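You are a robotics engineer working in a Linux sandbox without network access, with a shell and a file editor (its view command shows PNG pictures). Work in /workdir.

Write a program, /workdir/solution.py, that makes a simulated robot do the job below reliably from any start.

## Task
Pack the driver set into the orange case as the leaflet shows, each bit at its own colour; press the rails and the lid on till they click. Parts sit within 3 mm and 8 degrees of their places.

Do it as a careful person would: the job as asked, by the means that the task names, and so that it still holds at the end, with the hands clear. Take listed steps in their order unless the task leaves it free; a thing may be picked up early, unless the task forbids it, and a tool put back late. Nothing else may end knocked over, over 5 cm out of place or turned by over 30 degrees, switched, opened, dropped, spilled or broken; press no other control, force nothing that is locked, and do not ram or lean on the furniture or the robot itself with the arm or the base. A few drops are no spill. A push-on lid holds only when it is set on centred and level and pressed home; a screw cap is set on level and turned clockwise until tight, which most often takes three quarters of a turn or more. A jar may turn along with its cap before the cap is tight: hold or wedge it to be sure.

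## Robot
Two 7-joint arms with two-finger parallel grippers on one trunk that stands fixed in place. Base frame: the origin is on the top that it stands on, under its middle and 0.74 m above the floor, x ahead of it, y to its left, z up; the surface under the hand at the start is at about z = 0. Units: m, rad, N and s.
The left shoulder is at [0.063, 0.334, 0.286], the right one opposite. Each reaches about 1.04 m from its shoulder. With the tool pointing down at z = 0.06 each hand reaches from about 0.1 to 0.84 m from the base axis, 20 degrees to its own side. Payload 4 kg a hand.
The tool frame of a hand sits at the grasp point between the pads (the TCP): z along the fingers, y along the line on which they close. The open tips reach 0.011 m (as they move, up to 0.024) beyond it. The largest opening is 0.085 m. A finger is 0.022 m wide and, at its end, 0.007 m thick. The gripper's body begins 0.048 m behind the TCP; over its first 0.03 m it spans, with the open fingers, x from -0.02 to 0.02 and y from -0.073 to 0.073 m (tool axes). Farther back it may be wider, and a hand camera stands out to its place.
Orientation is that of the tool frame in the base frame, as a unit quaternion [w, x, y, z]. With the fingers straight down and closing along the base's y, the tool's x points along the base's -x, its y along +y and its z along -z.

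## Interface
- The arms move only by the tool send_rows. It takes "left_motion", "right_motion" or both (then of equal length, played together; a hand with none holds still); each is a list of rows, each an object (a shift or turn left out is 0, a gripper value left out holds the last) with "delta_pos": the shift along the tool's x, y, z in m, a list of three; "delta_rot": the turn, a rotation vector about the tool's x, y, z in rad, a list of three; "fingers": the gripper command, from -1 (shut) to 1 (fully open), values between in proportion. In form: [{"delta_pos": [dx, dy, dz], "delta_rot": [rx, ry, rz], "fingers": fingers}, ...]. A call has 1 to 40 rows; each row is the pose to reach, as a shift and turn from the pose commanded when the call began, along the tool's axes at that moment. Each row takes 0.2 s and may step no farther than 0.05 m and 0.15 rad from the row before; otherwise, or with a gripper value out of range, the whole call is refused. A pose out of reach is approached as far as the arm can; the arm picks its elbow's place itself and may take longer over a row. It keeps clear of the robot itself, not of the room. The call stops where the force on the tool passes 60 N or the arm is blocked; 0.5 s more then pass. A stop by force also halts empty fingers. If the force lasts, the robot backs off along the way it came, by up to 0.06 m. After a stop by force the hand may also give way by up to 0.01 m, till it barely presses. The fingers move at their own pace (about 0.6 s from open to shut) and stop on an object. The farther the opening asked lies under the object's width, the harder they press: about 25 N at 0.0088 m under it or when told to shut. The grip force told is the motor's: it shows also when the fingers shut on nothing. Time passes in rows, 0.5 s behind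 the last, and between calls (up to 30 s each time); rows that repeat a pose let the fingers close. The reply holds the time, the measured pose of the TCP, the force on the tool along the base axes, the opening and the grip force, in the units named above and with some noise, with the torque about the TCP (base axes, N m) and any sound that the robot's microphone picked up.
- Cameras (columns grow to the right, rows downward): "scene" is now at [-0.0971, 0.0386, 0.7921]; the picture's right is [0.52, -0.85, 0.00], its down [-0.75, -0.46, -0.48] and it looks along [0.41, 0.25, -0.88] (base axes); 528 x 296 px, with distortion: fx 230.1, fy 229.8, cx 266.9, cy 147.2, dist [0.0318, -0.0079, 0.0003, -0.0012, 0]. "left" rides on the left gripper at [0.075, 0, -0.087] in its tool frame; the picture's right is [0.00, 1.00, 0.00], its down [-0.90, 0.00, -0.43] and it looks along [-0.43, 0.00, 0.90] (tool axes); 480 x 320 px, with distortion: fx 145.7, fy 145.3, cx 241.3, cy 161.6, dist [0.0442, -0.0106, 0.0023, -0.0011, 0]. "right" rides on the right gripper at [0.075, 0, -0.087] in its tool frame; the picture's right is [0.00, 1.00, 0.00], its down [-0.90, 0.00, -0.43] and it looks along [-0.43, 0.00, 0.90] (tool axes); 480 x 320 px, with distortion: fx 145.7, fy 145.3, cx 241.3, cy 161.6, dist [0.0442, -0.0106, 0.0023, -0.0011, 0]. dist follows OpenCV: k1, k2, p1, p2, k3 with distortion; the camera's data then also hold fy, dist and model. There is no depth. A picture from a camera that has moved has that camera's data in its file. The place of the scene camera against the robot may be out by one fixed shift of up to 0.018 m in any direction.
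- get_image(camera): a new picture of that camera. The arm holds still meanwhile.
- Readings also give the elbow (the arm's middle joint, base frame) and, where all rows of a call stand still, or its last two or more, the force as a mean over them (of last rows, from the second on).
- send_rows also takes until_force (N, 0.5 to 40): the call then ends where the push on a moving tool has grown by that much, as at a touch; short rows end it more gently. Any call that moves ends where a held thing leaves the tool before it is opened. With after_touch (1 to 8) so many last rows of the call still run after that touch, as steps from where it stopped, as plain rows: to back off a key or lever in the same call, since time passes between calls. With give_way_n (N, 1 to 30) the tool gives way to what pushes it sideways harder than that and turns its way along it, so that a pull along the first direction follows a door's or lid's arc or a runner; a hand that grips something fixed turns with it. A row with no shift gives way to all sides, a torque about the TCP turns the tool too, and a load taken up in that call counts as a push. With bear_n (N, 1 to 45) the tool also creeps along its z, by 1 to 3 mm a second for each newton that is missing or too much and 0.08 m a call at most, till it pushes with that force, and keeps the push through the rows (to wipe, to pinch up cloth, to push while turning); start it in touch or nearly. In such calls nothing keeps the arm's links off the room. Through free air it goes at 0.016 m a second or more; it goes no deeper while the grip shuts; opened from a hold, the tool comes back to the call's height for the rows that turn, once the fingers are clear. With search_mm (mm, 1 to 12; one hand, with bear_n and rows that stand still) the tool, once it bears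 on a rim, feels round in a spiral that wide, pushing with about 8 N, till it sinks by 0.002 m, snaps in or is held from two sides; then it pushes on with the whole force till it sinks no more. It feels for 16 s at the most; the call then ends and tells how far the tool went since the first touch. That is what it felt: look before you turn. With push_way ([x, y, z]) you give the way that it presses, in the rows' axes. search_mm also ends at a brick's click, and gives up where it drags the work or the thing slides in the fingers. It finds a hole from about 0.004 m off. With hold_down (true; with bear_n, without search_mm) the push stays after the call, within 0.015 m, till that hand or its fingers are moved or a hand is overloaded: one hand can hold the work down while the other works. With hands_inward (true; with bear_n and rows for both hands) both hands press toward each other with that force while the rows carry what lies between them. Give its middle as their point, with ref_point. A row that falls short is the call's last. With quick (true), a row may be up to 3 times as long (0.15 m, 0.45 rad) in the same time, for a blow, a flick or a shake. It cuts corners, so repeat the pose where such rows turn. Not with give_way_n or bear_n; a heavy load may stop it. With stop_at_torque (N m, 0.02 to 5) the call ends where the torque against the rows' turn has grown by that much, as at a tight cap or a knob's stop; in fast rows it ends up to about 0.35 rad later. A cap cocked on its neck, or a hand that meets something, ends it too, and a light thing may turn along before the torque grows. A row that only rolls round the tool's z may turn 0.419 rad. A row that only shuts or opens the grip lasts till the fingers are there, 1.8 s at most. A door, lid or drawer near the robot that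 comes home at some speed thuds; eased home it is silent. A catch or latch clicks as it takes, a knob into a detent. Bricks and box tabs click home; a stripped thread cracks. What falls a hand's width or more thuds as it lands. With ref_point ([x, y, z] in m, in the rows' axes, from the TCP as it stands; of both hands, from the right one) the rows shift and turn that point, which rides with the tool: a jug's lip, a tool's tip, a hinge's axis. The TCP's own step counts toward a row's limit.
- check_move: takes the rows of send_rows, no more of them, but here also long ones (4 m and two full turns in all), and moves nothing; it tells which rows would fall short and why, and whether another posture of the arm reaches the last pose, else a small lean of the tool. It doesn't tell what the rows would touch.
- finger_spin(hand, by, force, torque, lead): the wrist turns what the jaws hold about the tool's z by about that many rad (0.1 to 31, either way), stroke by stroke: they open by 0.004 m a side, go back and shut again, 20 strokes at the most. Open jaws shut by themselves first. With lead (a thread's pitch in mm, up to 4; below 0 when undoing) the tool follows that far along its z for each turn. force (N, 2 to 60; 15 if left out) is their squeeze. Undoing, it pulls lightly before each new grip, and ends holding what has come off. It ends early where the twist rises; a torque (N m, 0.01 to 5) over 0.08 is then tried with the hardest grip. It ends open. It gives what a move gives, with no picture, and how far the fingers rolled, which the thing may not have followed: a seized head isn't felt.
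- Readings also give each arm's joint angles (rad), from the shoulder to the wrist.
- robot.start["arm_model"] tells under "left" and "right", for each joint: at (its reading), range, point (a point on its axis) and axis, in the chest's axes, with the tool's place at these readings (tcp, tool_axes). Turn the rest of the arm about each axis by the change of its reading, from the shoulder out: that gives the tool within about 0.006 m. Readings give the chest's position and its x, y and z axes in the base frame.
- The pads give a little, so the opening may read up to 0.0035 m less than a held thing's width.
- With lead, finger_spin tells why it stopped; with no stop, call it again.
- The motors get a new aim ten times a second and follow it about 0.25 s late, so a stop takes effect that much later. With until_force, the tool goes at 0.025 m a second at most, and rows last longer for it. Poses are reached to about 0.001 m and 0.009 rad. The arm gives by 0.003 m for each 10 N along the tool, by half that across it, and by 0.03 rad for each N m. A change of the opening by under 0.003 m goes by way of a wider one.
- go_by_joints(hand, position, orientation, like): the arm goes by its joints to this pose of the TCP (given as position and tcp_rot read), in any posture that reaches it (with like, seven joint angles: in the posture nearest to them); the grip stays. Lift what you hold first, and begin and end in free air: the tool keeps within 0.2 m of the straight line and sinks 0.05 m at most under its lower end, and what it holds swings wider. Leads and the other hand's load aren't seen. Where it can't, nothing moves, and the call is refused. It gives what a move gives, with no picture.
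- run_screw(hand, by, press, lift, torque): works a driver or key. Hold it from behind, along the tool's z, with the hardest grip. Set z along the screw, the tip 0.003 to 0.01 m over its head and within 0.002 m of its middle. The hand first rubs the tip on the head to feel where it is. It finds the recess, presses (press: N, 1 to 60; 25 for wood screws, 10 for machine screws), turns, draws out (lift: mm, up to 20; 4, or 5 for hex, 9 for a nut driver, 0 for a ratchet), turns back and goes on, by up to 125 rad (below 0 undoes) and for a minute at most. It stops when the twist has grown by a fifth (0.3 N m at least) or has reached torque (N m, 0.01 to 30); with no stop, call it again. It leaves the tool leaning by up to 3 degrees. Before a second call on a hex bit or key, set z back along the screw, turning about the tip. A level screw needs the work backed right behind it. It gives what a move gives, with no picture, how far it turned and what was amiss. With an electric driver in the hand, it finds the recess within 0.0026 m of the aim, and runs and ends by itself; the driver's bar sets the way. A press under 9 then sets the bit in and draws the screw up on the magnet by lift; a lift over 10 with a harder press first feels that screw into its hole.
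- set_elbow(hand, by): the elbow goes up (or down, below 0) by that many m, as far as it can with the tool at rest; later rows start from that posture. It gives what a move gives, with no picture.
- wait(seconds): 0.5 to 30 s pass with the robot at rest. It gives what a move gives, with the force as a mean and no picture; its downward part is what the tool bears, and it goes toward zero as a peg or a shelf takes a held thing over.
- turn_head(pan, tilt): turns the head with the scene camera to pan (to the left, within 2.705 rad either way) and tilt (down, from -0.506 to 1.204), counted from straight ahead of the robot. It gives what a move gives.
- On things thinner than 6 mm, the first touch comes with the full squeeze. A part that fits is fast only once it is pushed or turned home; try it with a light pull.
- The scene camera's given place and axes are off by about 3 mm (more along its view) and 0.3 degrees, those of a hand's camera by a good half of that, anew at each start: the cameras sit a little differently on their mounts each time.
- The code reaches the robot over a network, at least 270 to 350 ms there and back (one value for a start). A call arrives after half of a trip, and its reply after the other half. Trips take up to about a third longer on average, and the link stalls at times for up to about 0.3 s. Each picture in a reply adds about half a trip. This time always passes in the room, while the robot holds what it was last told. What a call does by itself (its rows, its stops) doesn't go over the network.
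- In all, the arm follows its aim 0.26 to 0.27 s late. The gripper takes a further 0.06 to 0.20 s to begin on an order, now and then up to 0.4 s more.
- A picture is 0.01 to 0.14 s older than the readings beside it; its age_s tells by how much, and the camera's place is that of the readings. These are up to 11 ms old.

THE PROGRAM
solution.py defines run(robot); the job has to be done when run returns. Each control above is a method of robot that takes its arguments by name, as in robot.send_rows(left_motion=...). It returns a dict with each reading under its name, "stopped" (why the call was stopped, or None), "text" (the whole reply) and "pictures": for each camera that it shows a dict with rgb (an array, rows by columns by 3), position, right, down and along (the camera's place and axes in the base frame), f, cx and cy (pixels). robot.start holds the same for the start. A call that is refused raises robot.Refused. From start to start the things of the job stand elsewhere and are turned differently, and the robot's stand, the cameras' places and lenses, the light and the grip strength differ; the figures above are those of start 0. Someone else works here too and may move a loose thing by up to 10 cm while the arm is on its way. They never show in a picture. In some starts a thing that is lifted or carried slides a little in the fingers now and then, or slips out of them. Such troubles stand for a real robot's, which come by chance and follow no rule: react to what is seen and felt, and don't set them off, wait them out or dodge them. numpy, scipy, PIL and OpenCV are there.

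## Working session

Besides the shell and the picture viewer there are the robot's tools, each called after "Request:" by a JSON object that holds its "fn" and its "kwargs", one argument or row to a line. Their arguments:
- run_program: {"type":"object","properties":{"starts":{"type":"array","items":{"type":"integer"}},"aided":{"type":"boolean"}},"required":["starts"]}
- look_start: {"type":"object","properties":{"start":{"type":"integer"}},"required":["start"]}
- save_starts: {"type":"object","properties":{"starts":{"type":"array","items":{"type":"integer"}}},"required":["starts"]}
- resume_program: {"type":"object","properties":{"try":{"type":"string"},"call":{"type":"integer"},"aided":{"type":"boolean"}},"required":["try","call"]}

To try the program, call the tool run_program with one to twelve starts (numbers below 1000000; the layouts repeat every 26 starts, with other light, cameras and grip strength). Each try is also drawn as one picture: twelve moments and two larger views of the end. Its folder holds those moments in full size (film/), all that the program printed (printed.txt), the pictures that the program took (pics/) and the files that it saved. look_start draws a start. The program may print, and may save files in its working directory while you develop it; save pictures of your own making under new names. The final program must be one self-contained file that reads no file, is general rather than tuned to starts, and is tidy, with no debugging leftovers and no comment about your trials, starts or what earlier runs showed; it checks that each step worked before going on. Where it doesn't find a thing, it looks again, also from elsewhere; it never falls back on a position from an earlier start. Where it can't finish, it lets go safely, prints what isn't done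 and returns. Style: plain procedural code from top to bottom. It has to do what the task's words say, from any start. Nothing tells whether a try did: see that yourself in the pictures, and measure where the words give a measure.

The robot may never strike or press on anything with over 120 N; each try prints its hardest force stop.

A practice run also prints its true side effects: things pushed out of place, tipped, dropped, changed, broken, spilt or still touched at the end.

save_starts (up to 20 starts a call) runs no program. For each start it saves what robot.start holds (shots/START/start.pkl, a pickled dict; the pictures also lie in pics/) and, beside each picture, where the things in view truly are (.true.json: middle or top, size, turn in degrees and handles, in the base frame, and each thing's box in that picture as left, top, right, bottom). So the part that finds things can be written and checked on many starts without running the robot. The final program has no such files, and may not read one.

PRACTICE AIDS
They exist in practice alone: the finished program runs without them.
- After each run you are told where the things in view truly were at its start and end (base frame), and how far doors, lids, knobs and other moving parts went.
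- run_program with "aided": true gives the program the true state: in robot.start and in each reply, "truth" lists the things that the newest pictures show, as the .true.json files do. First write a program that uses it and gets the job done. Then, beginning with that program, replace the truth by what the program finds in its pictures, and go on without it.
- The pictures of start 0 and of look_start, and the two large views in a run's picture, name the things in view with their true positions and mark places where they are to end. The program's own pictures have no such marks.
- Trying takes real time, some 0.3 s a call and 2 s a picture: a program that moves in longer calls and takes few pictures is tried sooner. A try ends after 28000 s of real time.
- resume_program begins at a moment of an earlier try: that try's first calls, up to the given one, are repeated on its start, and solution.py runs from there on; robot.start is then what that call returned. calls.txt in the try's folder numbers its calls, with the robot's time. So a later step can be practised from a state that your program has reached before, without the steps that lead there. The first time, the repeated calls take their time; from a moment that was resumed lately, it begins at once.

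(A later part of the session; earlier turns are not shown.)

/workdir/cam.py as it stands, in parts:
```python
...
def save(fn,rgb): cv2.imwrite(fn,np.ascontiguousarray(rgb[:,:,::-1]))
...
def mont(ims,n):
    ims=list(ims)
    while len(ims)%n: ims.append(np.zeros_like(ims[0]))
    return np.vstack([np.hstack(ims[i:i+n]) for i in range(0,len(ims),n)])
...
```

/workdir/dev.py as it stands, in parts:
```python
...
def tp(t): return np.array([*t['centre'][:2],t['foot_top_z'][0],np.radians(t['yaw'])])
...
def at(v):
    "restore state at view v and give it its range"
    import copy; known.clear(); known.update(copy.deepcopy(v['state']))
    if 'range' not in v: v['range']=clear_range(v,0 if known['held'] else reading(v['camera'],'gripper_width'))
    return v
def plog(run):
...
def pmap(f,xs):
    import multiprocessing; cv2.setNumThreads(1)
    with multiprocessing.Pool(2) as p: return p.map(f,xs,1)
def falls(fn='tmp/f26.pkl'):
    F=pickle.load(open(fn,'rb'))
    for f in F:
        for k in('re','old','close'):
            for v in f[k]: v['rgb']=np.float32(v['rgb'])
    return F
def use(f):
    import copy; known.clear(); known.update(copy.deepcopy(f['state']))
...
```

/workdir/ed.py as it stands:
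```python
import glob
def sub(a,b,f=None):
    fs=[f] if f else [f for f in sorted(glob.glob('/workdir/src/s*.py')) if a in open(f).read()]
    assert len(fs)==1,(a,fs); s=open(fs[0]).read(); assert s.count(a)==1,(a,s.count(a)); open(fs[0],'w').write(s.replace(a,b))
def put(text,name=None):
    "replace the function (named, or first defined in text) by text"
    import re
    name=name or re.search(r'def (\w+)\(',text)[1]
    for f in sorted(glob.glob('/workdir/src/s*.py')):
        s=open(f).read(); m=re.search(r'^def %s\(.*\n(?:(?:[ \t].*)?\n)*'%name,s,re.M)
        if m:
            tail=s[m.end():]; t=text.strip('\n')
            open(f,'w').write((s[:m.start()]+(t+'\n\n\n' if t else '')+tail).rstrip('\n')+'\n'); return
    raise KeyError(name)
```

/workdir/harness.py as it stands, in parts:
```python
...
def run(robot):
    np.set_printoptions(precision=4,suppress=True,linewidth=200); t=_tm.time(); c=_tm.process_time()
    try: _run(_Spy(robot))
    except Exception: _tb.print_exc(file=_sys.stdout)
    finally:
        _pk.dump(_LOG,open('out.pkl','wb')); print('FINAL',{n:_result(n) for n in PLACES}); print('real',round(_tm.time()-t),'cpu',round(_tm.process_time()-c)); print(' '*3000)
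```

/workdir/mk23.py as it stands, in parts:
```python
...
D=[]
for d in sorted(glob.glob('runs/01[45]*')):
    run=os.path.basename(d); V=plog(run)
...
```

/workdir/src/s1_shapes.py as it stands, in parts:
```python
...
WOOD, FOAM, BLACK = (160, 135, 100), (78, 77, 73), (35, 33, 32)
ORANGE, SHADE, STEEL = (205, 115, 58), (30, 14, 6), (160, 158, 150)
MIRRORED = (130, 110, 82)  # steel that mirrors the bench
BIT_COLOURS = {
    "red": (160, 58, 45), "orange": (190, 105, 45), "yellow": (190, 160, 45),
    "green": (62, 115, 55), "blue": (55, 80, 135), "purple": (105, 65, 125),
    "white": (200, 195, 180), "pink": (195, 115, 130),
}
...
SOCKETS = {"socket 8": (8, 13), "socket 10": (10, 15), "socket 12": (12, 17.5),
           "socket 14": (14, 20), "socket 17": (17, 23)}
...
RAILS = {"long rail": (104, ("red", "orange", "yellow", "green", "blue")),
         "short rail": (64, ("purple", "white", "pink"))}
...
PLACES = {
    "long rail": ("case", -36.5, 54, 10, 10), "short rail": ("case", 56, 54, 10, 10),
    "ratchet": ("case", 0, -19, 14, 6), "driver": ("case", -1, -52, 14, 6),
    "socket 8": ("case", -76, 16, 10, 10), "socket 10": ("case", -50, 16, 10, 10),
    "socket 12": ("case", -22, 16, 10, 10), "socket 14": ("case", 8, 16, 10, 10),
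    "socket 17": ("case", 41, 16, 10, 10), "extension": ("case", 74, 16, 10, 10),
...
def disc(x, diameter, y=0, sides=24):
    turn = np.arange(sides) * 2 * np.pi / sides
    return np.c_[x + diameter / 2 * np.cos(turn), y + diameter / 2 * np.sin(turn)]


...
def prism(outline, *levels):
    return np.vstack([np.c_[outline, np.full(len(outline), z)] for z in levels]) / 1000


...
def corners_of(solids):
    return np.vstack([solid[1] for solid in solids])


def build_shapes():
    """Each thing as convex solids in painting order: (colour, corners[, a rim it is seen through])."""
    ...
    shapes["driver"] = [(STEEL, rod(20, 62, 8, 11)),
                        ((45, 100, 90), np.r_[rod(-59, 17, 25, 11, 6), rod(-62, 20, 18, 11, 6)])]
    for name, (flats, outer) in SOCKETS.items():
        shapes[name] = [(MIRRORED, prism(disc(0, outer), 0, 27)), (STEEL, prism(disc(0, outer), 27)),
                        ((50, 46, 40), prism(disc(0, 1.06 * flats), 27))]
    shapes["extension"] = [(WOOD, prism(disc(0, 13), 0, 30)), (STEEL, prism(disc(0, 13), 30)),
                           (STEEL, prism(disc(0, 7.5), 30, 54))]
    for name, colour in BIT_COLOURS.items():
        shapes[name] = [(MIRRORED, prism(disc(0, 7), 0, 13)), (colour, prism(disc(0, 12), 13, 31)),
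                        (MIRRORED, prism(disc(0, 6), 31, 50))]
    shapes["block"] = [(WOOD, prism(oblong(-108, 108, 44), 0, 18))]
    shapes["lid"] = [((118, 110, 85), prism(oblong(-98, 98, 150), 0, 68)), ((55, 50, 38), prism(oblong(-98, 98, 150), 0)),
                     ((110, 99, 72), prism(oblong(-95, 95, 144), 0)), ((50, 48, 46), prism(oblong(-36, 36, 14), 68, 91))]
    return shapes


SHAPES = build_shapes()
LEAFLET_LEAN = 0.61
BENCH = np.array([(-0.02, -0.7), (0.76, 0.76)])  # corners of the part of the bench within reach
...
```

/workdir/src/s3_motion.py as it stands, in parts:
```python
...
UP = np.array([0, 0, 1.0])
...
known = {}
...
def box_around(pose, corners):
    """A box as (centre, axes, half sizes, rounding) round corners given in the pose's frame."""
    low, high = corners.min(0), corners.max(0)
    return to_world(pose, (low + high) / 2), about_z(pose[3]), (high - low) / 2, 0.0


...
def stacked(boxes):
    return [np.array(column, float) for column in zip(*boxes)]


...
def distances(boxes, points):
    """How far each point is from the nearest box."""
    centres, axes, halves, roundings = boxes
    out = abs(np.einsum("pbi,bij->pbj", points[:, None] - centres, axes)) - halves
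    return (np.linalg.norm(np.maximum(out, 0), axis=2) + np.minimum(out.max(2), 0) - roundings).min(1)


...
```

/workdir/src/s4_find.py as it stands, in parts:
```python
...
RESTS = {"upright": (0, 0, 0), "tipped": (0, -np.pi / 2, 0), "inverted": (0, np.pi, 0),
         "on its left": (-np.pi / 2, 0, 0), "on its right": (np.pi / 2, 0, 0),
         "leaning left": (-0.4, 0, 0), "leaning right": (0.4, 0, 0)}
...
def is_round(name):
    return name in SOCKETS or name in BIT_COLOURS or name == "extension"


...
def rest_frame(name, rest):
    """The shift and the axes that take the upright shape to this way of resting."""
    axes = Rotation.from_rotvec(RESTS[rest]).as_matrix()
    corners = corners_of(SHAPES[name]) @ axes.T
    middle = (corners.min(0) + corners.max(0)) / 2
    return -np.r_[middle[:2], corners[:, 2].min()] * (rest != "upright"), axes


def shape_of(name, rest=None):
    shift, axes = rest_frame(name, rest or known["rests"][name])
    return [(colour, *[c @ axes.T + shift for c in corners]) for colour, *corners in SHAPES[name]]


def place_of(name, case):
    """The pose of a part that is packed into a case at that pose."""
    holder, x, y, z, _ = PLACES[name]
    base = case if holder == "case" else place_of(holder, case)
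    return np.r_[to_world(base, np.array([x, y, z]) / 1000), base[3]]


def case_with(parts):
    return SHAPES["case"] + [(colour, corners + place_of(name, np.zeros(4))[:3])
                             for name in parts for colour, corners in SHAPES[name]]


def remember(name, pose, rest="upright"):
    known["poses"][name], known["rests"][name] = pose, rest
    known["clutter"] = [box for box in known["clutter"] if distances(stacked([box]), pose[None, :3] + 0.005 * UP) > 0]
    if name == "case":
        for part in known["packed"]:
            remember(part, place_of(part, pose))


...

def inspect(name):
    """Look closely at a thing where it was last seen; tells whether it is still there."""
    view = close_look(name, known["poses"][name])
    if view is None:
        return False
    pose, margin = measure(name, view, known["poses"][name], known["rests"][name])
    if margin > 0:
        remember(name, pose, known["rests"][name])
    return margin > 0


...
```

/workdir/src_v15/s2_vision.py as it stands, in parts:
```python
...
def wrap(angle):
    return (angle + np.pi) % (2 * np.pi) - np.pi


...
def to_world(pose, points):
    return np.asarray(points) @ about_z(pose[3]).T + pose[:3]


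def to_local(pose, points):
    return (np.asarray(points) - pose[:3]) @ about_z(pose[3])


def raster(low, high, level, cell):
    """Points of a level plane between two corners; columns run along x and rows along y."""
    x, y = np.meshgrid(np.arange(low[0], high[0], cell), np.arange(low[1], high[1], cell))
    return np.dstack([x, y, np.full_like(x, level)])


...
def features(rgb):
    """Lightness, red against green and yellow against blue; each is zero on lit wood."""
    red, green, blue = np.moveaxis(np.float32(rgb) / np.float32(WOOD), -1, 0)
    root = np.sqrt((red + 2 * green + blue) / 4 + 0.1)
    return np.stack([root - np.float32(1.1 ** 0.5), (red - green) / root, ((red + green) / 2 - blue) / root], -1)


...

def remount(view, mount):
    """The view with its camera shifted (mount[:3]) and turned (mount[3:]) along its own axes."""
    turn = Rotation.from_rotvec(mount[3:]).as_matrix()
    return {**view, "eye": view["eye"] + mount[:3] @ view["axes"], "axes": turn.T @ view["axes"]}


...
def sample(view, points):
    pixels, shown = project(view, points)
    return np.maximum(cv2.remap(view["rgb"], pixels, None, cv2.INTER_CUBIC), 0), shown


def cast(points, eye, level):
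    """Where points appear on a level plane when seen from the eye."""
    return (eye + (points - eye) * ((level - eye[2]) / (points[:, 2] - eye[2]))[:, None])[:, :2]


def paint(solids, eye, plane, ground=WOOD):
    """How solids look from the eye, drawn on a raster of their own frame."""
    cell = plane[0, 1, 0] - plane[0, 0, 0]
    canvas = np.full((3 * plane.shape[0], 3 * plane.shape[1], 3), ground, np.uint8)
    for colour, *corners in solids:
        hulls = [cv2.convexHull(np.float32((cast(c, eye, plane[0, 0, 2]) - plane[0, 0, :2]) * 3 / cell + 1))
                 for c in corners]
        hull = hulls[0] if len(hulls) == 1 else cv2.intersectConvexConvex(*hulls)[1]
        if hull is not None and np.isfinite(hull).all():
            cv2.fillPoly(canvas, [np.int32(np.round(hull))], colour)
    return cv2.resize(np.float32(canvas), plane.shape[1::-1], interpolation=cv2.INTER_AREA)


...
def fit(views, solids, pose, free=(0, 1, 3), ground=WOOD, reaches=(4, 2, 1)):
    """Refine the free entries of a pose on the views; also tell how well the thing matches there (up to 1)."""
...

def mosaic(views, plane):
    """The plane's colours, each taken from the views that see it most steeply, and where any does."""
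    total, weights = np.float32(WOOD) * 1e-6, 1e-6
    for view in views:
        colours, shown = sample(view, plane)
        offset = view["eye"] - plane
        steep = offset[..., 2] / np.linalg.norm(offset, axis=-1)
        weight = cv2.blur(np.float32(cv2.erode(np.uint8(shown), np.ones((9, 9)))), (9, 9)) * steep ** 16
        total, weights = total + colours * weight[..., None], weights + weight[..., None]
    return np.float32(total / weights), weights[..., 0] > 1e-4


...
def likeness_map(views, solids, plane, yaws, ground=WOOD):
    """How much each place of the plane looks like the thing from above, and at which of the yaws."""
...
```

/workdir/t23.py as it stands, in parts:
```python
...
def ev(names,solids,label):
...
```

View /workdir/tmp/a.png

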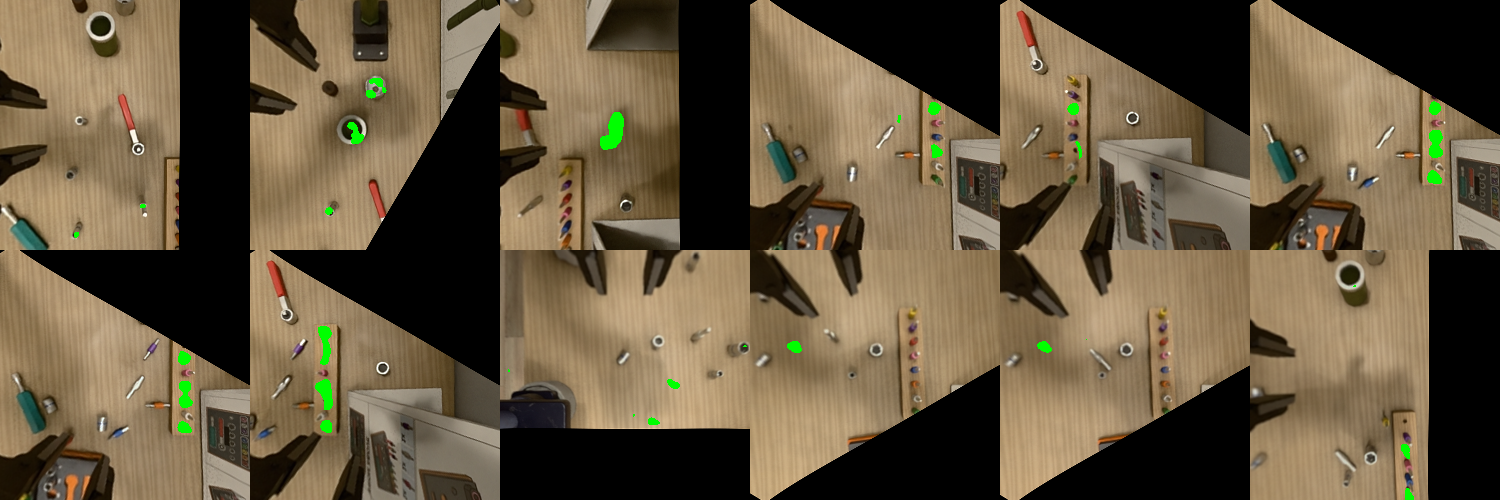

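```bash
cd /workdir && export OMP_NUM_THREADS=1; python - <<'P'
from ed import *
sub('''SHAPES = build_shapes()
''','''def build_lying_shapes():
    """The round parts as they look lying down, when their steel mirrors the room instead of the bench."""
    shapes = {"extension": [(GREY, prism(disc(0, 10.5), 0, 12)), (GREY, prism(disc(0, 13), 13, 30)),
                            (GREY, prism(disc(0, 7.5), 30, 54))]}
    for name, (flats, outer) in SOCKETS.items():
        ring = disc(0, outer, sides=12)
        band = [np.r_[prism(ring[[k - 1, k]], 11.2), prism(ring[[k, k - 1]], 12.8)] for k in range(12)]
        shapes[name] = [(GREY, prism(ring, 0, 27)), ((50, 46, 40), prism(disc(0, 1.06 * flats), 27))]
        shapes[name] += [((70, 85, 125), facet) for facet in band]
    for name, colour in BIT_COLOURS.items():
        shapes[name] = [(GREY, prism(disc(0, 7), 0, 13)), (GREY, np.r_[prism(disc(0, 6.5), 30, 36), prism(disc(0, 4), 50)]),
                        (colour, prism(disc(0, 12), 13, 30))]
    return shapes


SHAPES, LYING_SHAPES = build_shapes(), build_lying_shapes()
''')
sub('''MIRRORED = (130, 110, 82)  # steel that mirrors the bench
''','''MIRRORED, GREY = (130, 110, 82), (128, 122, 112)  # steel that mirrors the bench, and the room
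''')
sub('''    for colour, *corners in solids:
        hulls =''','''    for colour, *corners in solids:
        if faces_away(corners[0], eye):
            continue
        hulls =''')
sub('''def paint(''','''def faces_away(corners, eye):
    """Whether a solid is a flat face, with its corners anticlockwise, that shows its back to the eye."""
    normal = np.cross(corners[1] - corners[0], corners[2] - corners[0])
    return abs((corners - corners[0]) @ normal).max() < 1e-15 and (eye - corners[0]) @ normal < 0


def paint(''')
sub('''def remount(''','''def matte(view):
    """The view with the highlights on steel dimmed to plain grey."""
    return {**view, "rgb": view["rgb"] / np.maximum(view["rgb"].min(-1, keepdims=True) / GREY[2], 1)}


def remount(''')
put('''
def shape_of(name, rest=None):
    rest = rest or known["rests"][name]
    shift, axes = rest_frame(name, rest)
    solids = LYING_SHAPES[name] if is_round(name) and rest == "tipped" else SHAPES[name]
    return [(colour, *[c @ axes.T + shift for c in corners]) for colour, *corners in solids]
''')
P
cat > t28.py <<'P'
from dev import *
def rests_of(name):
    return ("upright","tipped","inverted") if is_round(name) else tuple(RESTS)[:5] if name in RAILS else ("upright",)
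def supports(name, spot, within):
    found=[]
    for holder,ground in (("block",WOOD),("case",FOAM),("long rail",FOAM),("short rail",FOAM),("lid",(110,99,72))):
        if holder!=name and holder in known["poses"]:
            box=box_around(known["poses"][holder],corners_of(SHAPES[holder][:3]))
            if distances(stacked([box]),np.r_[spot[:2],box[0][2]][None])<within: found.append((box[0][2]+box[2][2],ground))
    return found
def pose_in_views(name,views,spot):
    out=[]
    for rest,(level,ground) in itertools.product(rests_of(name),[(0,WOOD)]+supports(name,spot,0.015)):
        solids=shape_of(name,rest); turning=not is_round(name) or rest=='tipped'
        vs=[matte(v) for v in views] if is_round(name) and rest=='tipped' else views
        c=corners_of(solids); reach=0.012+np.linalg.norm(c[:,:2],axis=1).max()*0.7
        plane=raster(spot[:2]-reach,spot[:2]+reach,c[:,2].mean(),0.002)
        low=[{**v,'eye':v['eye']-level*UP} for v in vs[:1]]
        scores,turns=likeness_map(low,solids,plane,np.arange(32)*np.pi/16 if turning else [0],ground)
        cell=np.unravel_index(scores.argmax(),scores.shape)
        for flip in (0,np.pi)[:1+turning]:
            pose,score=fit(vs,solids,np.r_[plane[cell][:2],level,turns[cell]+flip],(0,1,2,3)[:3+turning],ground,(5,2,1))
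            out.append((score,rest,level,pose,scores.max()))
    return sorted(out,key=lambda o:-o[0])
F=falls()
def one(i):
    f=F[i]; t=f['t']; use(f); t0=time.time(); g=np.random.default_rng(i)
    o=pose_in_views(f['name'],f['close'],np.array(t['centre'])+g.normal(0,0.003,3)); b=o[0]
    c=corners_of(shape_of(f['name'],b[1])); e=(to_world(b[3],(c.min(0)+c.max(0))/2)-t['centre'])*1000
    alt=[a for a in o if a[1]!=b[1]]; fl=[a for a in o if a[1]==b[1] and abs(wrap(a[3][3]-b[3][3]))>2]
    return '%d %s t%d %s %.2f e %.0f %.0f %.0f%s%s'%(i,f['name'][-6:],t['tilt'],b[1][:7],b[0],*e,' alt %s %.2f'%(alt[0][1][:3],alt[0][0]) if alt else '',' flip %.2f'%fl[0][0] if fl else '')
if __name__=='__main__':
    I=sorted([i for i,f in enumerate(F) if f['t'] and f['close']],key=lambda i:(F[i]['name'] in BIT_COLOURS,is_round(F[i]['name']),F[i]['t']['tilt']>45,F[i]['name'])); t=time.time()
    print('\n'.join(pmap(one,I))); print((time.time()-t)*2/len(I))
P
python t28.py
```

```text
1 driver t0 upright 0.63 e -0 -1 -0 flip 0.25
10 lid t0 upright 0.28 e -38 4 1 flip 0.26
21 lid t0 upright 0.42 e -1 1 1 flip 0.41
46 lid t11 upright 0.13 e 66 0 -13 flip 0.13
59 lid t0 upright 0.53 e -0 1 1 flip 0.51
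68 lid t0 upright 0.43 e -0 0 1 flip 0.35
80 lid t0 upright 0.53 e 0 0 2 flip 0.48
22 g rail t0 upright 0.52 e 0 0 1 alt on  0.37 flip 0.08
34 g rail t0 upright 0.57 e 1 -0 1 alt on  0.41 flip 0.13
0 atchet t0 upright 0.47 e -16 -50 2 flip 0.10
23 atchet t0 upright 0.78 e 0 0 2 flip 0.11
36 atchet t0 upright 0.76 e 0 -0 2 flip 0.06
48 atchet t0 upright 0.76 e 0 -1 2 flip -0.00
60 atchet t0 upright 0.73 e -0 0 2 flip -0.02
69 atchet t0 upright 0.42 e 3 -52 1 flip 0.16
24 driver t60 upright 0.53 e -3 -41 -0 flip 0.28
49 driver t180 upright 0.59 e 0 1 -1 flip 0.29
61 driver t120 upright 0.55 e -41 -2 1 flip 0.24
70 driver t180 upright 0.56 e 39 12 1 flip 0.27
47 g rail t90 on its  0.49 e -1 0 1 alt on  0.45 flip 0.37
38 ket 14 t0 upright 0.76 e -0 0 0 alt tip 0.17
52 ket 14 t0 upright 0.76 e -0 0 0 alt inv 0.23
4 ket 17 t0 upright 0.74 e 0 -1 -0 alt tip 0.15
14 ket 17 t0 upright 0.69 e 0 -0 0 alt inv 0.19
26 ket 17 t0 upright 0.71 e -0 -0 1 alt inv 0.25
63 ket 17 t0 upright 0.65 e -0 0 -1 alt tip 0.19
11 cket 8 t0 upright 0.70 e -0 -0 -0 alt tip 0.23
50 cket 8 t0 upright 0.65 e 1 -0 -0 alt inv 0.39
5 ension t90 tipped 0.39 e 0 0 -1 alt inv 0.36 flip 0.28
15 ension t90 tipped 0.53 e -0 0 -1 alt inv 0.36 flip 0.36
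27 ension t90 tipped 0.48 e 0 -0 -3 alt inv 0.40 flip 0.38
39 ension t90 tipped 0.40 e -1 1 -1 alt inv 0.37 flip 0.30
53 ension t90 tipped 0.35 e -1 -1 -1 alt inv 0.28 flip 0.29
64 ension t90 tipped 0.47 e 0 0 -0 alt inv 0.30 flip 0.32
74 ension t90 tipped 0.47 e -1 0 -1 alt inv 0.41 flip 0.38
12 ket 10 t90 tipped 0.49 e -1 -0 -0 alt inv 0.28 flip 0.35
25 ket 10 t90 tipped 0.36 e -1 -1 -1 alt inv 0.17 flip 0.27
51 ket 10 t90 tipped 0.41 e 1 0 0 alt inv 0.18 flip 0.32
72 ket 10 t90 tipped 0.44 e -1 1 -0 alt inv 0.26 flip 0.38
2 ket 12 t90 tipped 0.34 e 1 -0 -0 alt upr 0.17 flip 0.24
13 ket 12 t90 tipped 0.38 e -0 1 -1 alt upr 0.20 flip 0.26
3 ket 14 t90 tipped 0.33 e 0 0 -0 alt inv 0.18 flip 0.31
73 ket 17 t90 tipped 0.46 e -1 -0 0 alt inv 0.24 flip 0.32
37 cket 8 t90 tipped 0.45 e -1 -0 -0 alt inv 0.15 flip 0.36
62 cket 8 t90 tipped 0.48 e -0 -1 1 alt inv 0.28 flip 0.42
71 cket 8 t90 tipped 0.40 e -1 -0 -1 alt inv 0.13 flip 0.31
19 blue t0 upright 0.49 e 0 -0 6 alt inv 0.37
32 blue t0 upright 0.45 e -0 0 6 alt inv 0.37
44 blue t0 upright 0.48 e 0 0 5 alt inv 0.38
57 blue t0 upright 0.50 e -0 -0 5 alt inv 0.40
79 blue t7 upright 0.45 e -0 -1 6 alt inv 0.37
43 green t0 upright 0.47 e 0 -0 5 alt inv 0.33
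78 green t0 upright 0.44 e -1 0 5 alt inv 0.33
66 orange t0 upright 0.60 e 0 0 3 alt inv 0.34
45 purple t0 upright 0.45 e 0 1 5 alt inv 0.37
67 purple t0 upright 0.43 e 0 -0 5 alt inv 0.33
6 red t0 upright 0.64 e 0 0 3 alt inv 0.47
40 red t0 upright 0.52 e 1 -1 2 alt inv 0.35
54 red t11 upright 0.48 e 1 -0 2 alt inv 0.34
65 red t0 upright 0.57 e -1 1 2 alt inv 0.31
58 white t0 upright 0.59 e 0 0 4 alt inv 0.36
17 yellow t0 upright 0.46 e -0 -0 7 alt inv 0.33
30 yellow t0 upright 0.42 e 1 0 -3 alt inv 0.32
42 yellow t0 upright 0.42 e -0 1 3 alt inv 0.27
56 yellow t0 upright 0.44 e 0 0 2 alt inv 0.28
77 yellow t0 upright 0.44 e 0 -0 5 alt inv 0.28
8 blue t90 tipped 0.59 e -1 1 0 alt inv 0.31 flip 0.55
18 green t90 tipped 0.53 e -3 4 -0 alt inv 0.24 flip 0.51
31 green t90 tipped 0.60 e -1 1 1 alt inv 0.30 flip 0.56
7 orange t90 tipped 0.56 e -1 -0 0 alt upr 0.27 flip 0.52
29 orange t90 tipped 0.66 e -0 2 1 alt inv 0.35 flip 0.54
41 orange t90 tipped 0.59 e 1 1 0 alt inv 0.36 flip 0.54
55 orange t90 tipped 0.62 e 0 1 0 alt upr 0.31 flip 0.54
76 orange t105 tipped 0.50 e -2 1 1 alt inv 0.31 flip 0.47
9 purple t90 tipped 0.52 e -1 1 0 alt inv 0.25 flip 0.47
16 red t90 tipped 0.57 e 0 1 1 alt inv 0.33 flip 0.51
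28 red t90 tipped 0.57 e -1 1 -0 alt upr 0.27 flip 0.52
75 red t90 tipped 0.66 e 1 1 0 alt inv 0.34 flip 0.59
20 white t90 tipped 0.65 e -0 -1 2 alt inv 0.33 flip 0.56
33 white t90 tipped 0.60 e 1 1 3 alt upr 0.20 flip 0.52
0.5148451566696167
```

```bash
cd /workdir && export OMP_NUM_THREADS=1; cat > t29.py <<'P'
from t28 import *
import t23,dev
U=[f for f in F if f['name'] in BIT_COLOURS and f['t'] and f['t']['tilt']<3 and f['close']]
def var(a):
    k,lo,hi,tip,top=a
    so=lambda n:[(MIRRORED,prism(disc(0,7),0,lo)),(tuple(k*np.array(BIT_COLOURS[n])*(1,0.94,0.85)),prism(disc(0,12),lo,hi)),(tuple(top*np.array(BIT_COLOURS[n])),prism(disc(0,11.5),hi)),(tip,np.r_[prism(disc(0,6.5),hi,36),prism(disc(0,4),50)])]
    R=[]
    for f in U:
        p=tp(f['t']); q,s=fit(f['close'],so(f['name']),p,(0,1,2),WOOD,(5,2,1)); R.append((s,1000*(q-p)[2]))
    R=np.array(R); return '%s score %.2f %.2f z %.1f±%.1f'%(a,R[:,0].min(),R[:,0].mean(),R[:,1].mean(),R[:,1].std())
print('\n'.join(pmap(var,[(k,13,30,tip,top) for k in(0.5,0.65,0.8) for tip in(MIRRORED,(100,85,62)) for top in(1,1.15)])))
P
python t29.py
```

```text
multiprocessing.pool.RemoteTraceback: 
"""
Traceback (most recent call last):
  File "/workdir/t29.py", line 9, in var
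    p=tp(f['t']); q,s=fit(f['close'],so(f['name']),p,(0,1,2),WOOD,(5,2,1)); R.append((s,1000*(q-p)[2]))
                      ~~~^^^^^^^^^^^^^^^^^^^^^^^^^^^^^^^^^^^^^^^^^^^^^^^^^
  File "/workdir/src/s2_vision.py", line 163, in fit
    matches = [match_edges(view, solids, pose, reach, ground) for view in views]
               ~~~~~~~~~~~^^^^^^^^^^^^^^^^^^^^^^^^^^^^^^^^^^^
  File "/workdir/src/s2_vision.py", line 125, in match_edges
    drawing = paint(solids, eye, plane, ground)
  File "/workdir/src/s2_vision.py", line 109, in paint
    cv2.fillPoly(canvas, [np.int32(np.round(hull))], colour)
    ~~~~~~~~~~~~^^^^^^^^^^^^^^^^^^^^^^^^^^^^^^^^^^^^^^^^^^^^
cv2.error: OpenCV(4.12.0) :-1: error: (-5:Bad argument) in function 'fillPoly'
> Overload resolution failed:
>  - Scalar value for argument 'color' is not numeric
>  - Scalar value for argument 'color' is not numeric

"""

The above exception was the direct cause of the following exception:

Traceback (most recent call last):
  File "/workdir/t29.py", line 11, in <module>
    print('\n'.join(pmap(var,[(k,13,30,tip,top) for k in(0.5,0.65,0.8) for tip in(MIRRORED,(100,85,62)) for top in(1,1.15)])))
                    ~~~~^^^^^^^^^^^^^^^^^^^^^^^^^^^^^^^^^^^^^^^^^^^^^^^^^^^^^^^^^^^^^^^^^^^^^^^^^^^^^^^^^^^^^^^^^^^^^^^^^^^^
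  File "/workdir/dev.py", line 49, in pmap
    with multiprocessing.Pool(2) as p: return p.map(f,xs,1)
                                              ~~~~~^^^^^^^^
cv2.error: OpenCV(4.12.0) :-1: error: (-5:Bad argument) in function 'fillPoly'
> Overload resolution failed:
>  - Scalar value for argument 'color' is not numeric
>  - Scalar value for argument 'color' is not numeric
```

```bash
cd /workdir && export OMP_NUM_THREADS=1; sed -i 's/for top in(1,1.15)/for top in(1.0,1.15)/' t29.py; python t29.py 2>&1 | tail -12
```

```text
(0.5, 13, 30, (130, 110, 82), 1.0) score 0.42 0.53 z 2.3±2.4
(0.5, 13, 30, (130, 110, 82), 1.15) score 0.43 0.53 z 2.3±2.4
(0.5, 13, 30, (100, 85, 62), 1.0) score 0.42 0.53 z 2.4±2.3
(0.5, 13, 30, (100, 85, 62), 1.15) score 0.43 0.52 z 2.3±2.4
(0.65, 13, 30, (130, 110, 82), 1.0) score 0.42 0.53 z 3.2±2.3
(0.65, 13, 30, (130, 110, 82), 1.15) score 0.43 0.53 z 3.0±2.3
(0.65, 13, 30, (100, 85, 62), 1.0) score 0.42 0.53 z 3.3±2.2
(0.65, 13, 30, (100, 85, 62), 1.15) score 0.43 0.52 z 3.1±2.3
(0.8, 13, 30, (130, 110, 82), 1.0) score 0.41 0.52 z 4.0±2.2
(0.8, 13, 30, (130, 110, 82), 1.15) score 0.43 0.52 z 3.8±2.2
(0.8, 13, 30, (100, 85, 62), 1.0) score 0.42 0.52 z 4.0±2.2
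(0.8, 13, 30, (100, 85, 62), 1.15) score 0.43 0.52 z 3.7±2.2
```

```bash
cd /workdir && export OMP_NUM_THREADS=1; cat > t30.py <<'P'
from t28 import *
ims=[]
for i in (6,17,19,43,67,58):
    f=F[i]; n=f['name']; p=tp(f['t'])
    so=[(MIRRORED,prism(disc(0,7),0,13)),(tuple(0.55*np.array(BIT_COLOURS[n])),prism(disc(0,12),13,30)),(BIT_COLOURS[n],prism(disc(0,11.5),30)),(MIRRORED,np.r_[prism(disc(0,6.5),30,36),prism(disc(0,4),50)])]
    for v in f['close'][:3]:
        pl=raster((-0.016,-0.016),(0.016,0.016),0.03,0.00022); a=u8(sample(v,to_world(p,pl))[0]); b=u8(paint(so,to_local(p,v['eye']),pl)); e=cv2.Canny(b,30,60)>0; a[e]=a[e]*0.8+(0,50,50); ims+=[a,cv2.GaussianBlur(b,(0,0),3)]
save('tmp/a.png',mont(ims,6))
P
python t30.py
```

```text
(no output)
```

View /workdir/tmp/a.png

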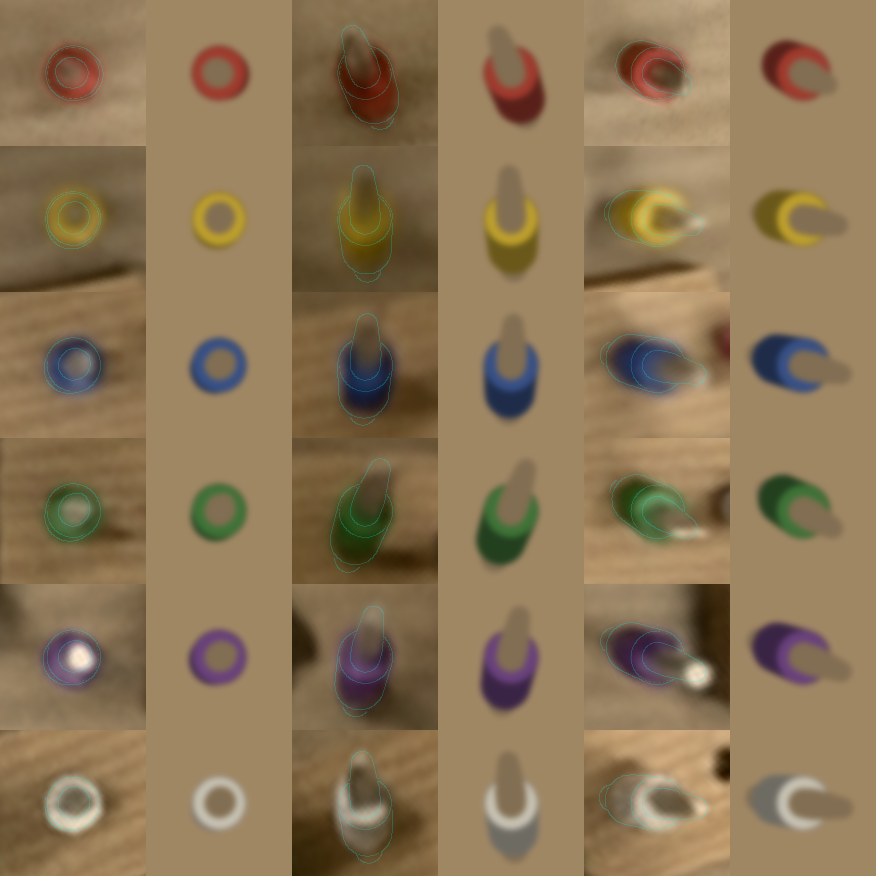

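```bash
cd /workdir && export OMP_NUM_THREADS=1; cat > t29.py <<'P'
from t28 import *
import t23,dev
U=[f for f in F if f['name'] in BIT_COLOURS and f['t'] and f['t']['tilt']<3 and f['close']]
def mk(k,lo,dl,dt): return lambda n:[(tuple(k*np.array(BIT_COLOURS[n])),np.r_[prism(disc(0,dl),lo),prism(disc(0,dt),30)]),(BIT_COLOURS[n],prism(disc(0,dt),30)),(MIRRORED,np.r_[prism(disc(0,6.5),30,36),prism(disc(0,4),50)])]
def var(a):
    R=[]
    for f in U:
        p=tp(f['t']); q,s=fit(f['close'],mk(*a)(f['name']),p,(0,1,2),WOOD,(5,2,1)); R.append((s,1000*(q-p)[2]))
    R=np.array(R); return '%s score %.2f %.2f z %.1f±%.1f'%(a,R[:,0].min(),R[:,0].mean(),R[:,1].mean(),R[:,1].std())
print('\n'.join(pmap(var,[(k,13,dl,dt) for k in(0.5,0.65) for dl in(10.5,9) for dt in(11.5,12)])))
t23.ev(BIT_COLOURS,mk(0.55,13,10,11.5),'b')
def tip_contrast(views, pose):
    total=[]
    for view in views:
        strip = to_world(pose, raster((-0.0245, -0.005), (-0.0195, 0.0051), 0.006, 0.001))
        colours,shown=sample(matte(view), strip); values=features(colours).mean(1)
        total.append(shown.all()*min(np.linalg.norm(values[4:7].mean(0)-values[k]) for k in(0,-1)))
    return np.array(total)
for i,f in enumerate(F):
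    if f['name'] in BIT_COLOURS and f['t'] and f['t']['tilt']>45:
        use(f); t=f['t']; b=pose_in_views(f['name'],f['close'],np.array(t['centre']))[0]; p=b[3]; r=np.r_[to_world(p,(0.007,0,0)),p[3]+np.pi]
        if np.linalg.norm((r[:2]-t['centre'][:2]))<np.linalg.norm((p[:2]-t['centre'][:2])): p,r=r,p
        print(i,f['name'],tip_contrast(f['close'],p),tip_contrast(f['close'],r))
P
python t29.py 2>&1 | tail -24
```

```text
(0.5, 13, 10.5, 11.5) score 0.44 0.52 z 0.2±3.2
(0.5, 13, 10.5, 12) score 0.45 0.53 z 0.1±3.2
(0.5, 13, 9, 11.5) score 0.43 0.51 z -2.0±3.5
(0.5, 13, 9, 12) score 0.44 0.52 z -2.0±3.4
(0.65, 13, 10.5, 11.5) score 0.42 0.52 z 1.1±3.1
(0.65, 13, 10.5, 12) score 0.43 0.52 z 1.0±3.1
(0.65, 13, 9, 11.5) score 0.43 0.51 z -1.3±3.5
(0.65, 13, 9, 12) score 0.44 0.52 z -1.3±3.4
b inspect 105 score [0.3  0.42 0.54] far -0.06±0.45 side -0.08±0.35 neg [0. 0.]
b pick 104 score [0.3  0.34 0.44] far 0.17±1.11 side -0.06±0.43 neg [0. 0.]
7 orange [0.09 0.11 0.08 0.1 ] [0.07 0.04 0.05 0.1 ]
8 blue [0.08 0.1  0.09 0.09] [0.03 0.03 0.03 0.04]
9 purple [0.11 0.12 0.14 0.15] [0.01 0.04 0.01 0.04]
16 red [0.24 0.35 0.22 0.01] [0.27 0.33 0.33 0.27]
18 green [0.13 0.1  0.13 0.13] [0.07 0.   0.03 0.13]
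20 white [0.12 0.16 0.09 0.23] [0.08 0.06 0.12 0.  ]
28 red [0.06 0.22 0.08 0.09] [0.08 0.03 0.03 0.11]
29 orange [0.15 0.2  0.2  0.17] [0.06 0.05 0.08 0.12]
31 green [0.09 0.07 0.14 0.19] [0.11 0.13 0.06 0.12]
33 white [0.13 0.21 0.2  0.07] [0.04 0.04 0.05 0.07]
41 orange [0.17 0.14 0.19 0.12] [0.03 0.04 0.04 0.07]
55 orange [0.22 0.27 0.08 0.27] [0.04 0.12 0.05 0.04]
75 red [0.13 0.13 0.11 0.1 ] [0.02 0.02 0.05 0.06]
76 orange [0.04 0.02 0.17 0.01] [0.04 0.06 0.11 0.11]
```

```bash
cd /workdir && export OMP_NUM_THREADS=1; python - <<'P'
from ed import *
sub('''        shapes[name] = [(MIRRORED, prism(disc(0, 7), 0, 13)), (colour, prism(disc(0, 12), 13, 31)),
                        (MIRRORED, prism(disc(0, 6), 31, 50))]
''','''        shapes[name] = [(WOOD, prism(disc(0, 7), 0, 13)),
                        ([0.55 * value for value in colour], np.r_[prism(disc(0, 10.5), 13), prism(disc(0, 12), 30)]),
                        (colour, prism(disc(0, 12), 30)),
                        (MIRRORED, np.r_[prism(disc(0, 6.5), 30, 36), prism(disc(0, 4), 50)])]
''')
P
cat > t31.py <<'P'
from dev import *
import os
def presence(view, with_it, without, frame, corners):
    eye = to_local(frame, view["eye"]); level = corners[:, 2].mean(); outline = cast(corners, eye, level)
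    plane = raster(outline.min(0) - 0.004, outline.max(0) + 0.004, level, 0.001)
    full, empty = (features(cv2.GaussianBlur(paint(solids, eye, plane), (0, 0), 1)) * (W, 1, 1) for solids in (with_it, without))
    colours, shown = sample(view, to_world(frame, plane))
    step = (full - empty) * shown[..., None]
    return ((features(colours) * (W, 1, 1) - empty) * step).sum() / ((step ** 2).sum() + 1e-9), (step ** 2).sum() / ((full - empty) ** 2).sum()
W=0.3
def one(run):
    V=plog(run); out=[]
    for v in V:
        if v['stack']=='' and v['state']['packed'] and v['camera']!='scene':
            at(v); P=known['packed']; n=P[-1]; case=fit([v],case_with(P),known['poses']['case'])[0]
            nx=list(PLACES)[min(list(PLACES).index(n)+1,18)]
            for name,lab in((n,1),(nx,0)):
                if name=='lid' and n=='lid' and lab==0: continue
                if name in BIT_COLOURS and PLACES[name][0] not in P: continue
                o=[p for p in P if p!=name]; pl=place_of(name,case)
                a,sh=presence(v,case_with(o+[name]),case_with(o),case,corners_of(SHAPES[name])+place_of(name,np.zeros(4))[:3])
                q,s=fit([v],SHAPES[name],pl,(0,1),FOAM,(3,1))
                if sh>0.5: out.append((name,lab,a,s,1000*np.hypot(*(q-pl)[:2]),run))
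                elif lab: out.append((name,2,sh,0,0,run))
    return out
R=sum(pmap(one,[os.path.basename(d) for d in sorted(glob.glob('runs/01[45]*'))]),[])
for n in PLACES:
    s=n[-7:].ljust(8)
    for lab in(1,0):
        a=np.array([r[2:5] for r in R if r[0]==n and r[1]==lab]).reshape(-1,3)
        if len(a): s+=' | %2d pres %.2f..%.2f fit %.2f..%.2f'%(len(a),a[:,0].min(),a[:,0].max(),a[:,1].min(),a[:,1].max())+lab*(' shift %.1f %.1f'%(np.median(a[:,2]),a[:,2].max()))
    print(s,[round(r[2],2) for r in R if r[0]==n and r[1]==2][:2])
P
python t31.py
```

```text
ng rail  | 13 pres 0.65..0.95 fit 0.37..0.54 shift 0.4 0.6 []
rt rail  | 13 pres 0.67..0.98 fit 0.43..0.67 shift 0.3 0.8 |  2 pres 0.20..0.22 fit 0.23..0.25 []
ratchet  | 13 pres 0.85..0.99 fit 0.59..0.80 shift 0.9 2.9 |  9 pres -0.05..0.09 fit 0.05..0.21 []
driver   | 12 pres 0.86..0.91 fit 0.62..0.72 shift 0.8 1.5 |  8 pres -0.09..0.10 fit -0.36..-0.07 []
ocket 8  | 13 pres 1.04..1.22 fit 0.41..0.65 shift 0.4 0.9 |  9 pres 0.08..0.24 fit 0.08..0.15 []
cket 10  | 12 pres 1.01..1.23 fit 0.45..0.66 shift 0.3 1.1 | 13 pres -0.01..0.36 fit 0.07..0.21 []
cket 12  | 13 pres 1.05..1.19 fit 0.47..0.67 shift 0.5 1.1 | 12 pres 0.00..0.36 fit 0.01..0.16 []
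cket 14  | 12 pres 1.02..1.14 fit 0.49..0.66 shift 0.6 1.1 | 13 pres -0.04..0.39 fit 0.06..0.24 []
cket 17  | 13 pres 1.04..1.19 fit 0.51..0.68 shift 0.3 0.8 | 12 pres -0.06..0.38 fit 0.12..0.18 []
tension  | 11 pres 0.58..0.89 fit 0.04..0.52 shift 0.5 1.1 | 13 pres 0.03..0.30 fit -0.04..0.18 []
red      | 12 pres 0.79..1.11 fit 0.22..0.44 shift 0.7 2.2 []
orange   | 13 pres 0.83..1.06 fit 0.25..0.46 shift 1.2 1.9 | 12 pres 0.18..0.45 fit -0.00..0.17 []
yellow   | 13 pres 0.82..1.16 fit 0.32..0.47 shift 0.6 1.7 | 13 pres 0.27..0.60 fit 0.01..0.33 []
green    | 13 pres 0.78..0.92 fit 0.24..0.45 shift 0.9 1.6 | 13 pres 0.12..0.56 fit 0.02..0.14 []
blue     | 13 pres 0.57..0.74 fit 0.27..0.41 shift 1.2 2.0 | 13 pres 0.17..0.34 fit 0.02..0.41 []
purple   | 13 pres 0.55..0.76 fit 0.29..0.36 shift 1.0 1.7 | 13 pres 0.17..0.35 fit -0.01..0.41 []
white    | 13 pres 0.52..0.77 fit 0.18..0.43 shift 0.9 1.6 | 13 pres -0.41..0.46 fit 0.05..0.46 []
pink     | 13 pres 0.72..1.21 fit 0.26..0.43 shift 0.8 1.1 | 13 pres 0.27..0.58 fit 0.03..0.28 []
lid      | 12 pres 0.39..0.53 fit -0.03..0.10 shift 0.5 0.9 |  6 pres 0.05..0.25 fit 0.01..0.20 []/workdir/src/s2_vision.py:109: RuntimeWarning: invalid value encountered in cast
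  cv2.fillPoly(canvas, [np.int32(np.round(hull))], colour)
/workdir/src/s2_vision.py:109: RuntimeWarning: invalid value encountered in cast
  cv2.fillPoly(canvas, [np.int32(np.round(hull))], colour)
```

```bash
cd /workdir && export OMP_NUM_THREADS=1; python - <<'P'
from ed import *
sub("if hull is not None and np.isfinite(hull).all():","if hull is not None and (abs(hull) < 1e5).all():")
s=open('t31.py').read()
a=s.index('    step = (full'); b=s.index('W=0.3')
s=s[:a]+'''    weight = cv2.GaussianBlur(np.float32(np.linalg.norm(full - empty, axis=-1) > 0.05), (0, 0), 1.5)
    share = (weight * shown).sum() / weight.sum(); w = (weight * shown)[..., None] + 1e-9
    seen, full, empty = (np.sqrt(w) * (x - (x * w).sum((0, 1)) / w.sum()) for x in (features(colours) * (W, 1, 1), full, empty))
    return (seen * (full / np.linalg.norm(full) - empty / np.linalg.norm(empty))).sum() / np.linalg.norm(seen), share
'''+s[b:].replace('W=0.3','W=float(sys.argv[1])').replace(" fit %.2f..%.2f'%(len(a),a[:,0].min(),a[:,0].max(),a[:,1].min(),a[:,1].max())+lab*(' shift %.1f %.1f'%(np.median(a[:,2]),a[:,2].max()))","'%(len(a),a[:,0].min(),a[:,0].max())")
open('t32.py','w').write(s)
P
python t32.py 1 > tmp/o1; python t32.py 2 >tmp/o2; paste tmp/o1 tmp/o2
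```

```text
ng rail  | 13 pres 0.43..0.92 []	ng rail  | 13 pres 0.46..0.81 []
rt rail  | 13 pres 0.62..1.04 |  2 pres -0.91..-0.90 []	rt rail  | 13 pres 0.66..0.95 |  2 pres -0.79..-0.76 []
ratchet  | 13 pres 0.58..0.80 | 10 pres -0.87..-0.32 []	ratchet  | 13 pres 0.58..0.72 | 10 pres -0.88..-0.36 []
driver   | 12 pres 0.90..1.09 |  8 pres -1.46..-1.37 []	driver   | 12 pres 0.51..0.76 |  8 pres -1.40..-1.20 []
ocket 8  | 13 pres 0.21..0.63 |  9 pres -0.60..-0.54 []	ocket 8  | 13 pres 0.31..0.74 |  9 pres -0.70..-0.60 []
cket 10  | 12 pres 0.29..0.62 | 13 pres -0.69..-0.44 []	cket 10  | 12 pres 0.36..0.66 | 13 pres -0.71..-0.57 []
cket 12  | 13 pres 0.38..0.57 | 12 pres -0.72..-0.50 []	cket 12  | 13 pres 0.36..0.60 | 12 pres -0.77..-0.53 []
cket 14  | 12 pres 0.37..0.60 | 13 pres -0.73..-0.50 []	cket 14  | 12 pres 0.40..0.58 | 13 pres -0.80..-0.47 []
cket 17  | 13 pres 0.38..0.57 | 12 pres -0.73..-0.45 []	cket 17  | 13 pres 0.38..0.56 | 12 pres -0.87..-0.38 []
tension  | 11 pres 0.09..0.41 | 13 pres -0.77..-0.38 []	tension  | 11 pres 0.07..0.59 | 13 pres -0.79..-0.45 []
red      | 12 pres 0.14..0.37 []	red      | 12 pres 0.07..0.30 []
orange   | 13 pres 0.27..0.45 | 12 pres -0.58..-0.33 []	orange   | 13 pres 0.19..0.36 | 12 pres -0.51..-0.39 []
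yellow   | 13 pres 0.22..0.41 | 13 pres -0.45..-0.15 []	yellow   | 13 pres 0.17..0.38 | 13 pres -0.50..-0.26 []
green    | 13 pres 0.14..0.27 | 13 pres -0.32..-0.16 []	green    | 13 pres 0.10..0.24 | 13 pres -0.39..-0.21 []
blue     | 13 pres 0.14..0.28 | 13 pres -0.51..-0.23 []	blue     | 13 pres 0.14..0.36 | 13 pres -0.50..-0.29 []
purple   | 13 pres 0.13..0.34 | 13 pres -0.64..-0.24 []	purple   | 13 pres 0.11..0.46 | 13 pres -0.66..-0.24 []
white    | 13 pres 0.11..0.35 | 13 pres -0.82..-0.16 []	white    | 13 pres 0.16..0.46 | 13 pres -0.76..-0.23 []
pink     | 13 pres 0.10..0.26 | 13 pres -0.52..-0.13 []	pink     | 13 pres 0.05..0.28 | 13 pres -0.60..-0.23 []
lid      | 12 pres -0.68..-0.45 |  6 pres -0.88..-0.74 []	lid      | 12 pres -0.46..-0.26 |  6 pres -0.64..-0.56 []
```

```bash
cd /workdir && export OMP_NUM_THREADS=1; python - <<'P'
from ed import *
put('''
def case_with(parts):
    """The case with these parts in their places; of the clear lid only the handle shows."""
    return SHAPES["case"] + [(colour, corners + place_of(name, np.zeros(4))[:3]) for name in PLACES if name in parts
                             for colour, corners in SHAPES[name][-1 if name == "lid" else 0:]]
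''')
sub('''def mosaic(''','''def preference(view, pose, corners, first, second):
    """By how much the view, round these corners, is more like the first solids than the second; 0 if out of sight."""
    eye, level = to_local(pose, view["eye"]), corners[:, 2].mean()
    outline = cast(corners, eye, level)
    plane = raster(outline.min(0) - 0.004, outline.max(0) + 0.004, level, 0.001)
    colours, shown = sample(view, to_world(pose, plane))
    images = features([colours] + [cv2.GaussianBlur(paint(solids, eye, plane), (0, 0), 1) for solids in (first, second)])
    weights = cv2.GaussianBlur(np.float32(np.linalg.norm(images[1] - images[2], axis=-1) > 0.05), (0, 0), 1.5)
    if weights[shown].sum() <= weights.sum() / 2:
        return 0.0
    values = images[:, shown] - np.average(images[:, shown], 1, weights[shown])[:, None]
    alike = np.corrcoef((values * np.sqrt(weights[shown, None])).reshape(3, -1))[0]
    return alike[1] - alike[2]


def mosaic(''')
sub('''def inspect(''','''def shows_packed(name, view):
    """Over 0 if the view shows the part in its place, under 0 if it shows the place empty."""
    others = [part for part in known["packed"] if part != name]
    corners = corners_of(SHAPES[name]) + place_of(name, np.zeros(4))[:3]
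    return preference(view, known["poses"]["case"], corners, case_with(others + [name]), case_with(others))


def inspect(''')
P
cat > t33.py <<'P'
from dev import *
import os
def one(run):
    V=plog(run); out=[]
    for v in V:
        if v['camera']=='scene' or run.endswith('t4'): continue
        st=v['state']
        top=v['stack']=='inspect>look_at' or (v['tag']=='re' and np.hypot(*(v['eye']-st['poses']['case'][:3])[:2])<0.07)
        if top or (v['stack']=='' and 'lid' in st['packed']):
            at(v); remember('case',fit([v],case_with(known['packed']),known['poses']['case'])[0])
            for n in PLACES if top else ['lid']:
                if PLACES[n][0] in known['packed']+['case']: out.append((n,n in known['packed'],shows_packed(n,v),run))
    return out
R=sum(pmap(one,[os.path.basename(d) for d in sorted(glob.glob('runs/01[456]*'))]),[])
for n in PLACES: print(n[-7:].ljust(8),np.sort([r[2] for r in R if r[0]==n and r[1] and r[2]])[[0,1,2,-1]],np.sort([r[2] for r in R if r[0]==n and not r[1] and r[2]]+[-1,-1])[-3:])
P
python t33.py
```

```text
ng rail  [0.42 0.45 0.49 0.76] [-0.    0.    0.01]
rt rail  [0.55 0.59 0.6  0.99] [-0.98 -0.98 -0.98]
ratchet  [0.63 0.71 0.72 0.8 ] [-0.3  -0.27 -0.15]
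driver   [0.96 0.97 0.97 1.2 ] [-1.02 -1.   -1.  ]
ocket 8  [0.29 0.38 0.39 0.64] [-0.54 -0.52 -0.44]
cket 10  [0.4  0.41 0.43 0.76] [-0.51 -0.5  -0.49]
cket 12  [0.42 0.44 0.45 0.81] [-0.52 -0.52 -0.52]
cket 14  [0.54 0.56 0.59 0.84] [-0.68 -0.67 -0.64]
cket 17  [-0.91 -0.89 -0.88  0.83] [-0.57 -0.55 -0.54]
tension  [0.33 0.38 0.42 0.54] [0.15 0.15 0.16]
red      [0.23 0.24 0.24 0.34] [-0.01  0.01  0.09]
orange   [0.19 0.24 0.25 0.38] [-0.1  -0.08 -0.03]
yellow   [0.21 0.28 0.29 0.49] [-0.05 -0.04 -0.04]
green    [0.34 0.35 0.38 0.66] [0.01 0.03 0.17]
blue     [0.43 0.43 0.43 0.62] [-0.36 -0.36 -0.34]
purple   [0.22 0.23 0.25 0.43] [-0.25 -0.25 -0.25]
white    [0.1  0.11 0.19 0.6 ] [-0.45 -0.45 -0.44]
pink     [0.13 0.14 0.15 0.3 ] [-0.08 -0.08 -0.07]
lid      [-0.12 -0.12 -0.09  0.03] [-0.08 -0.08 -0.07]
```

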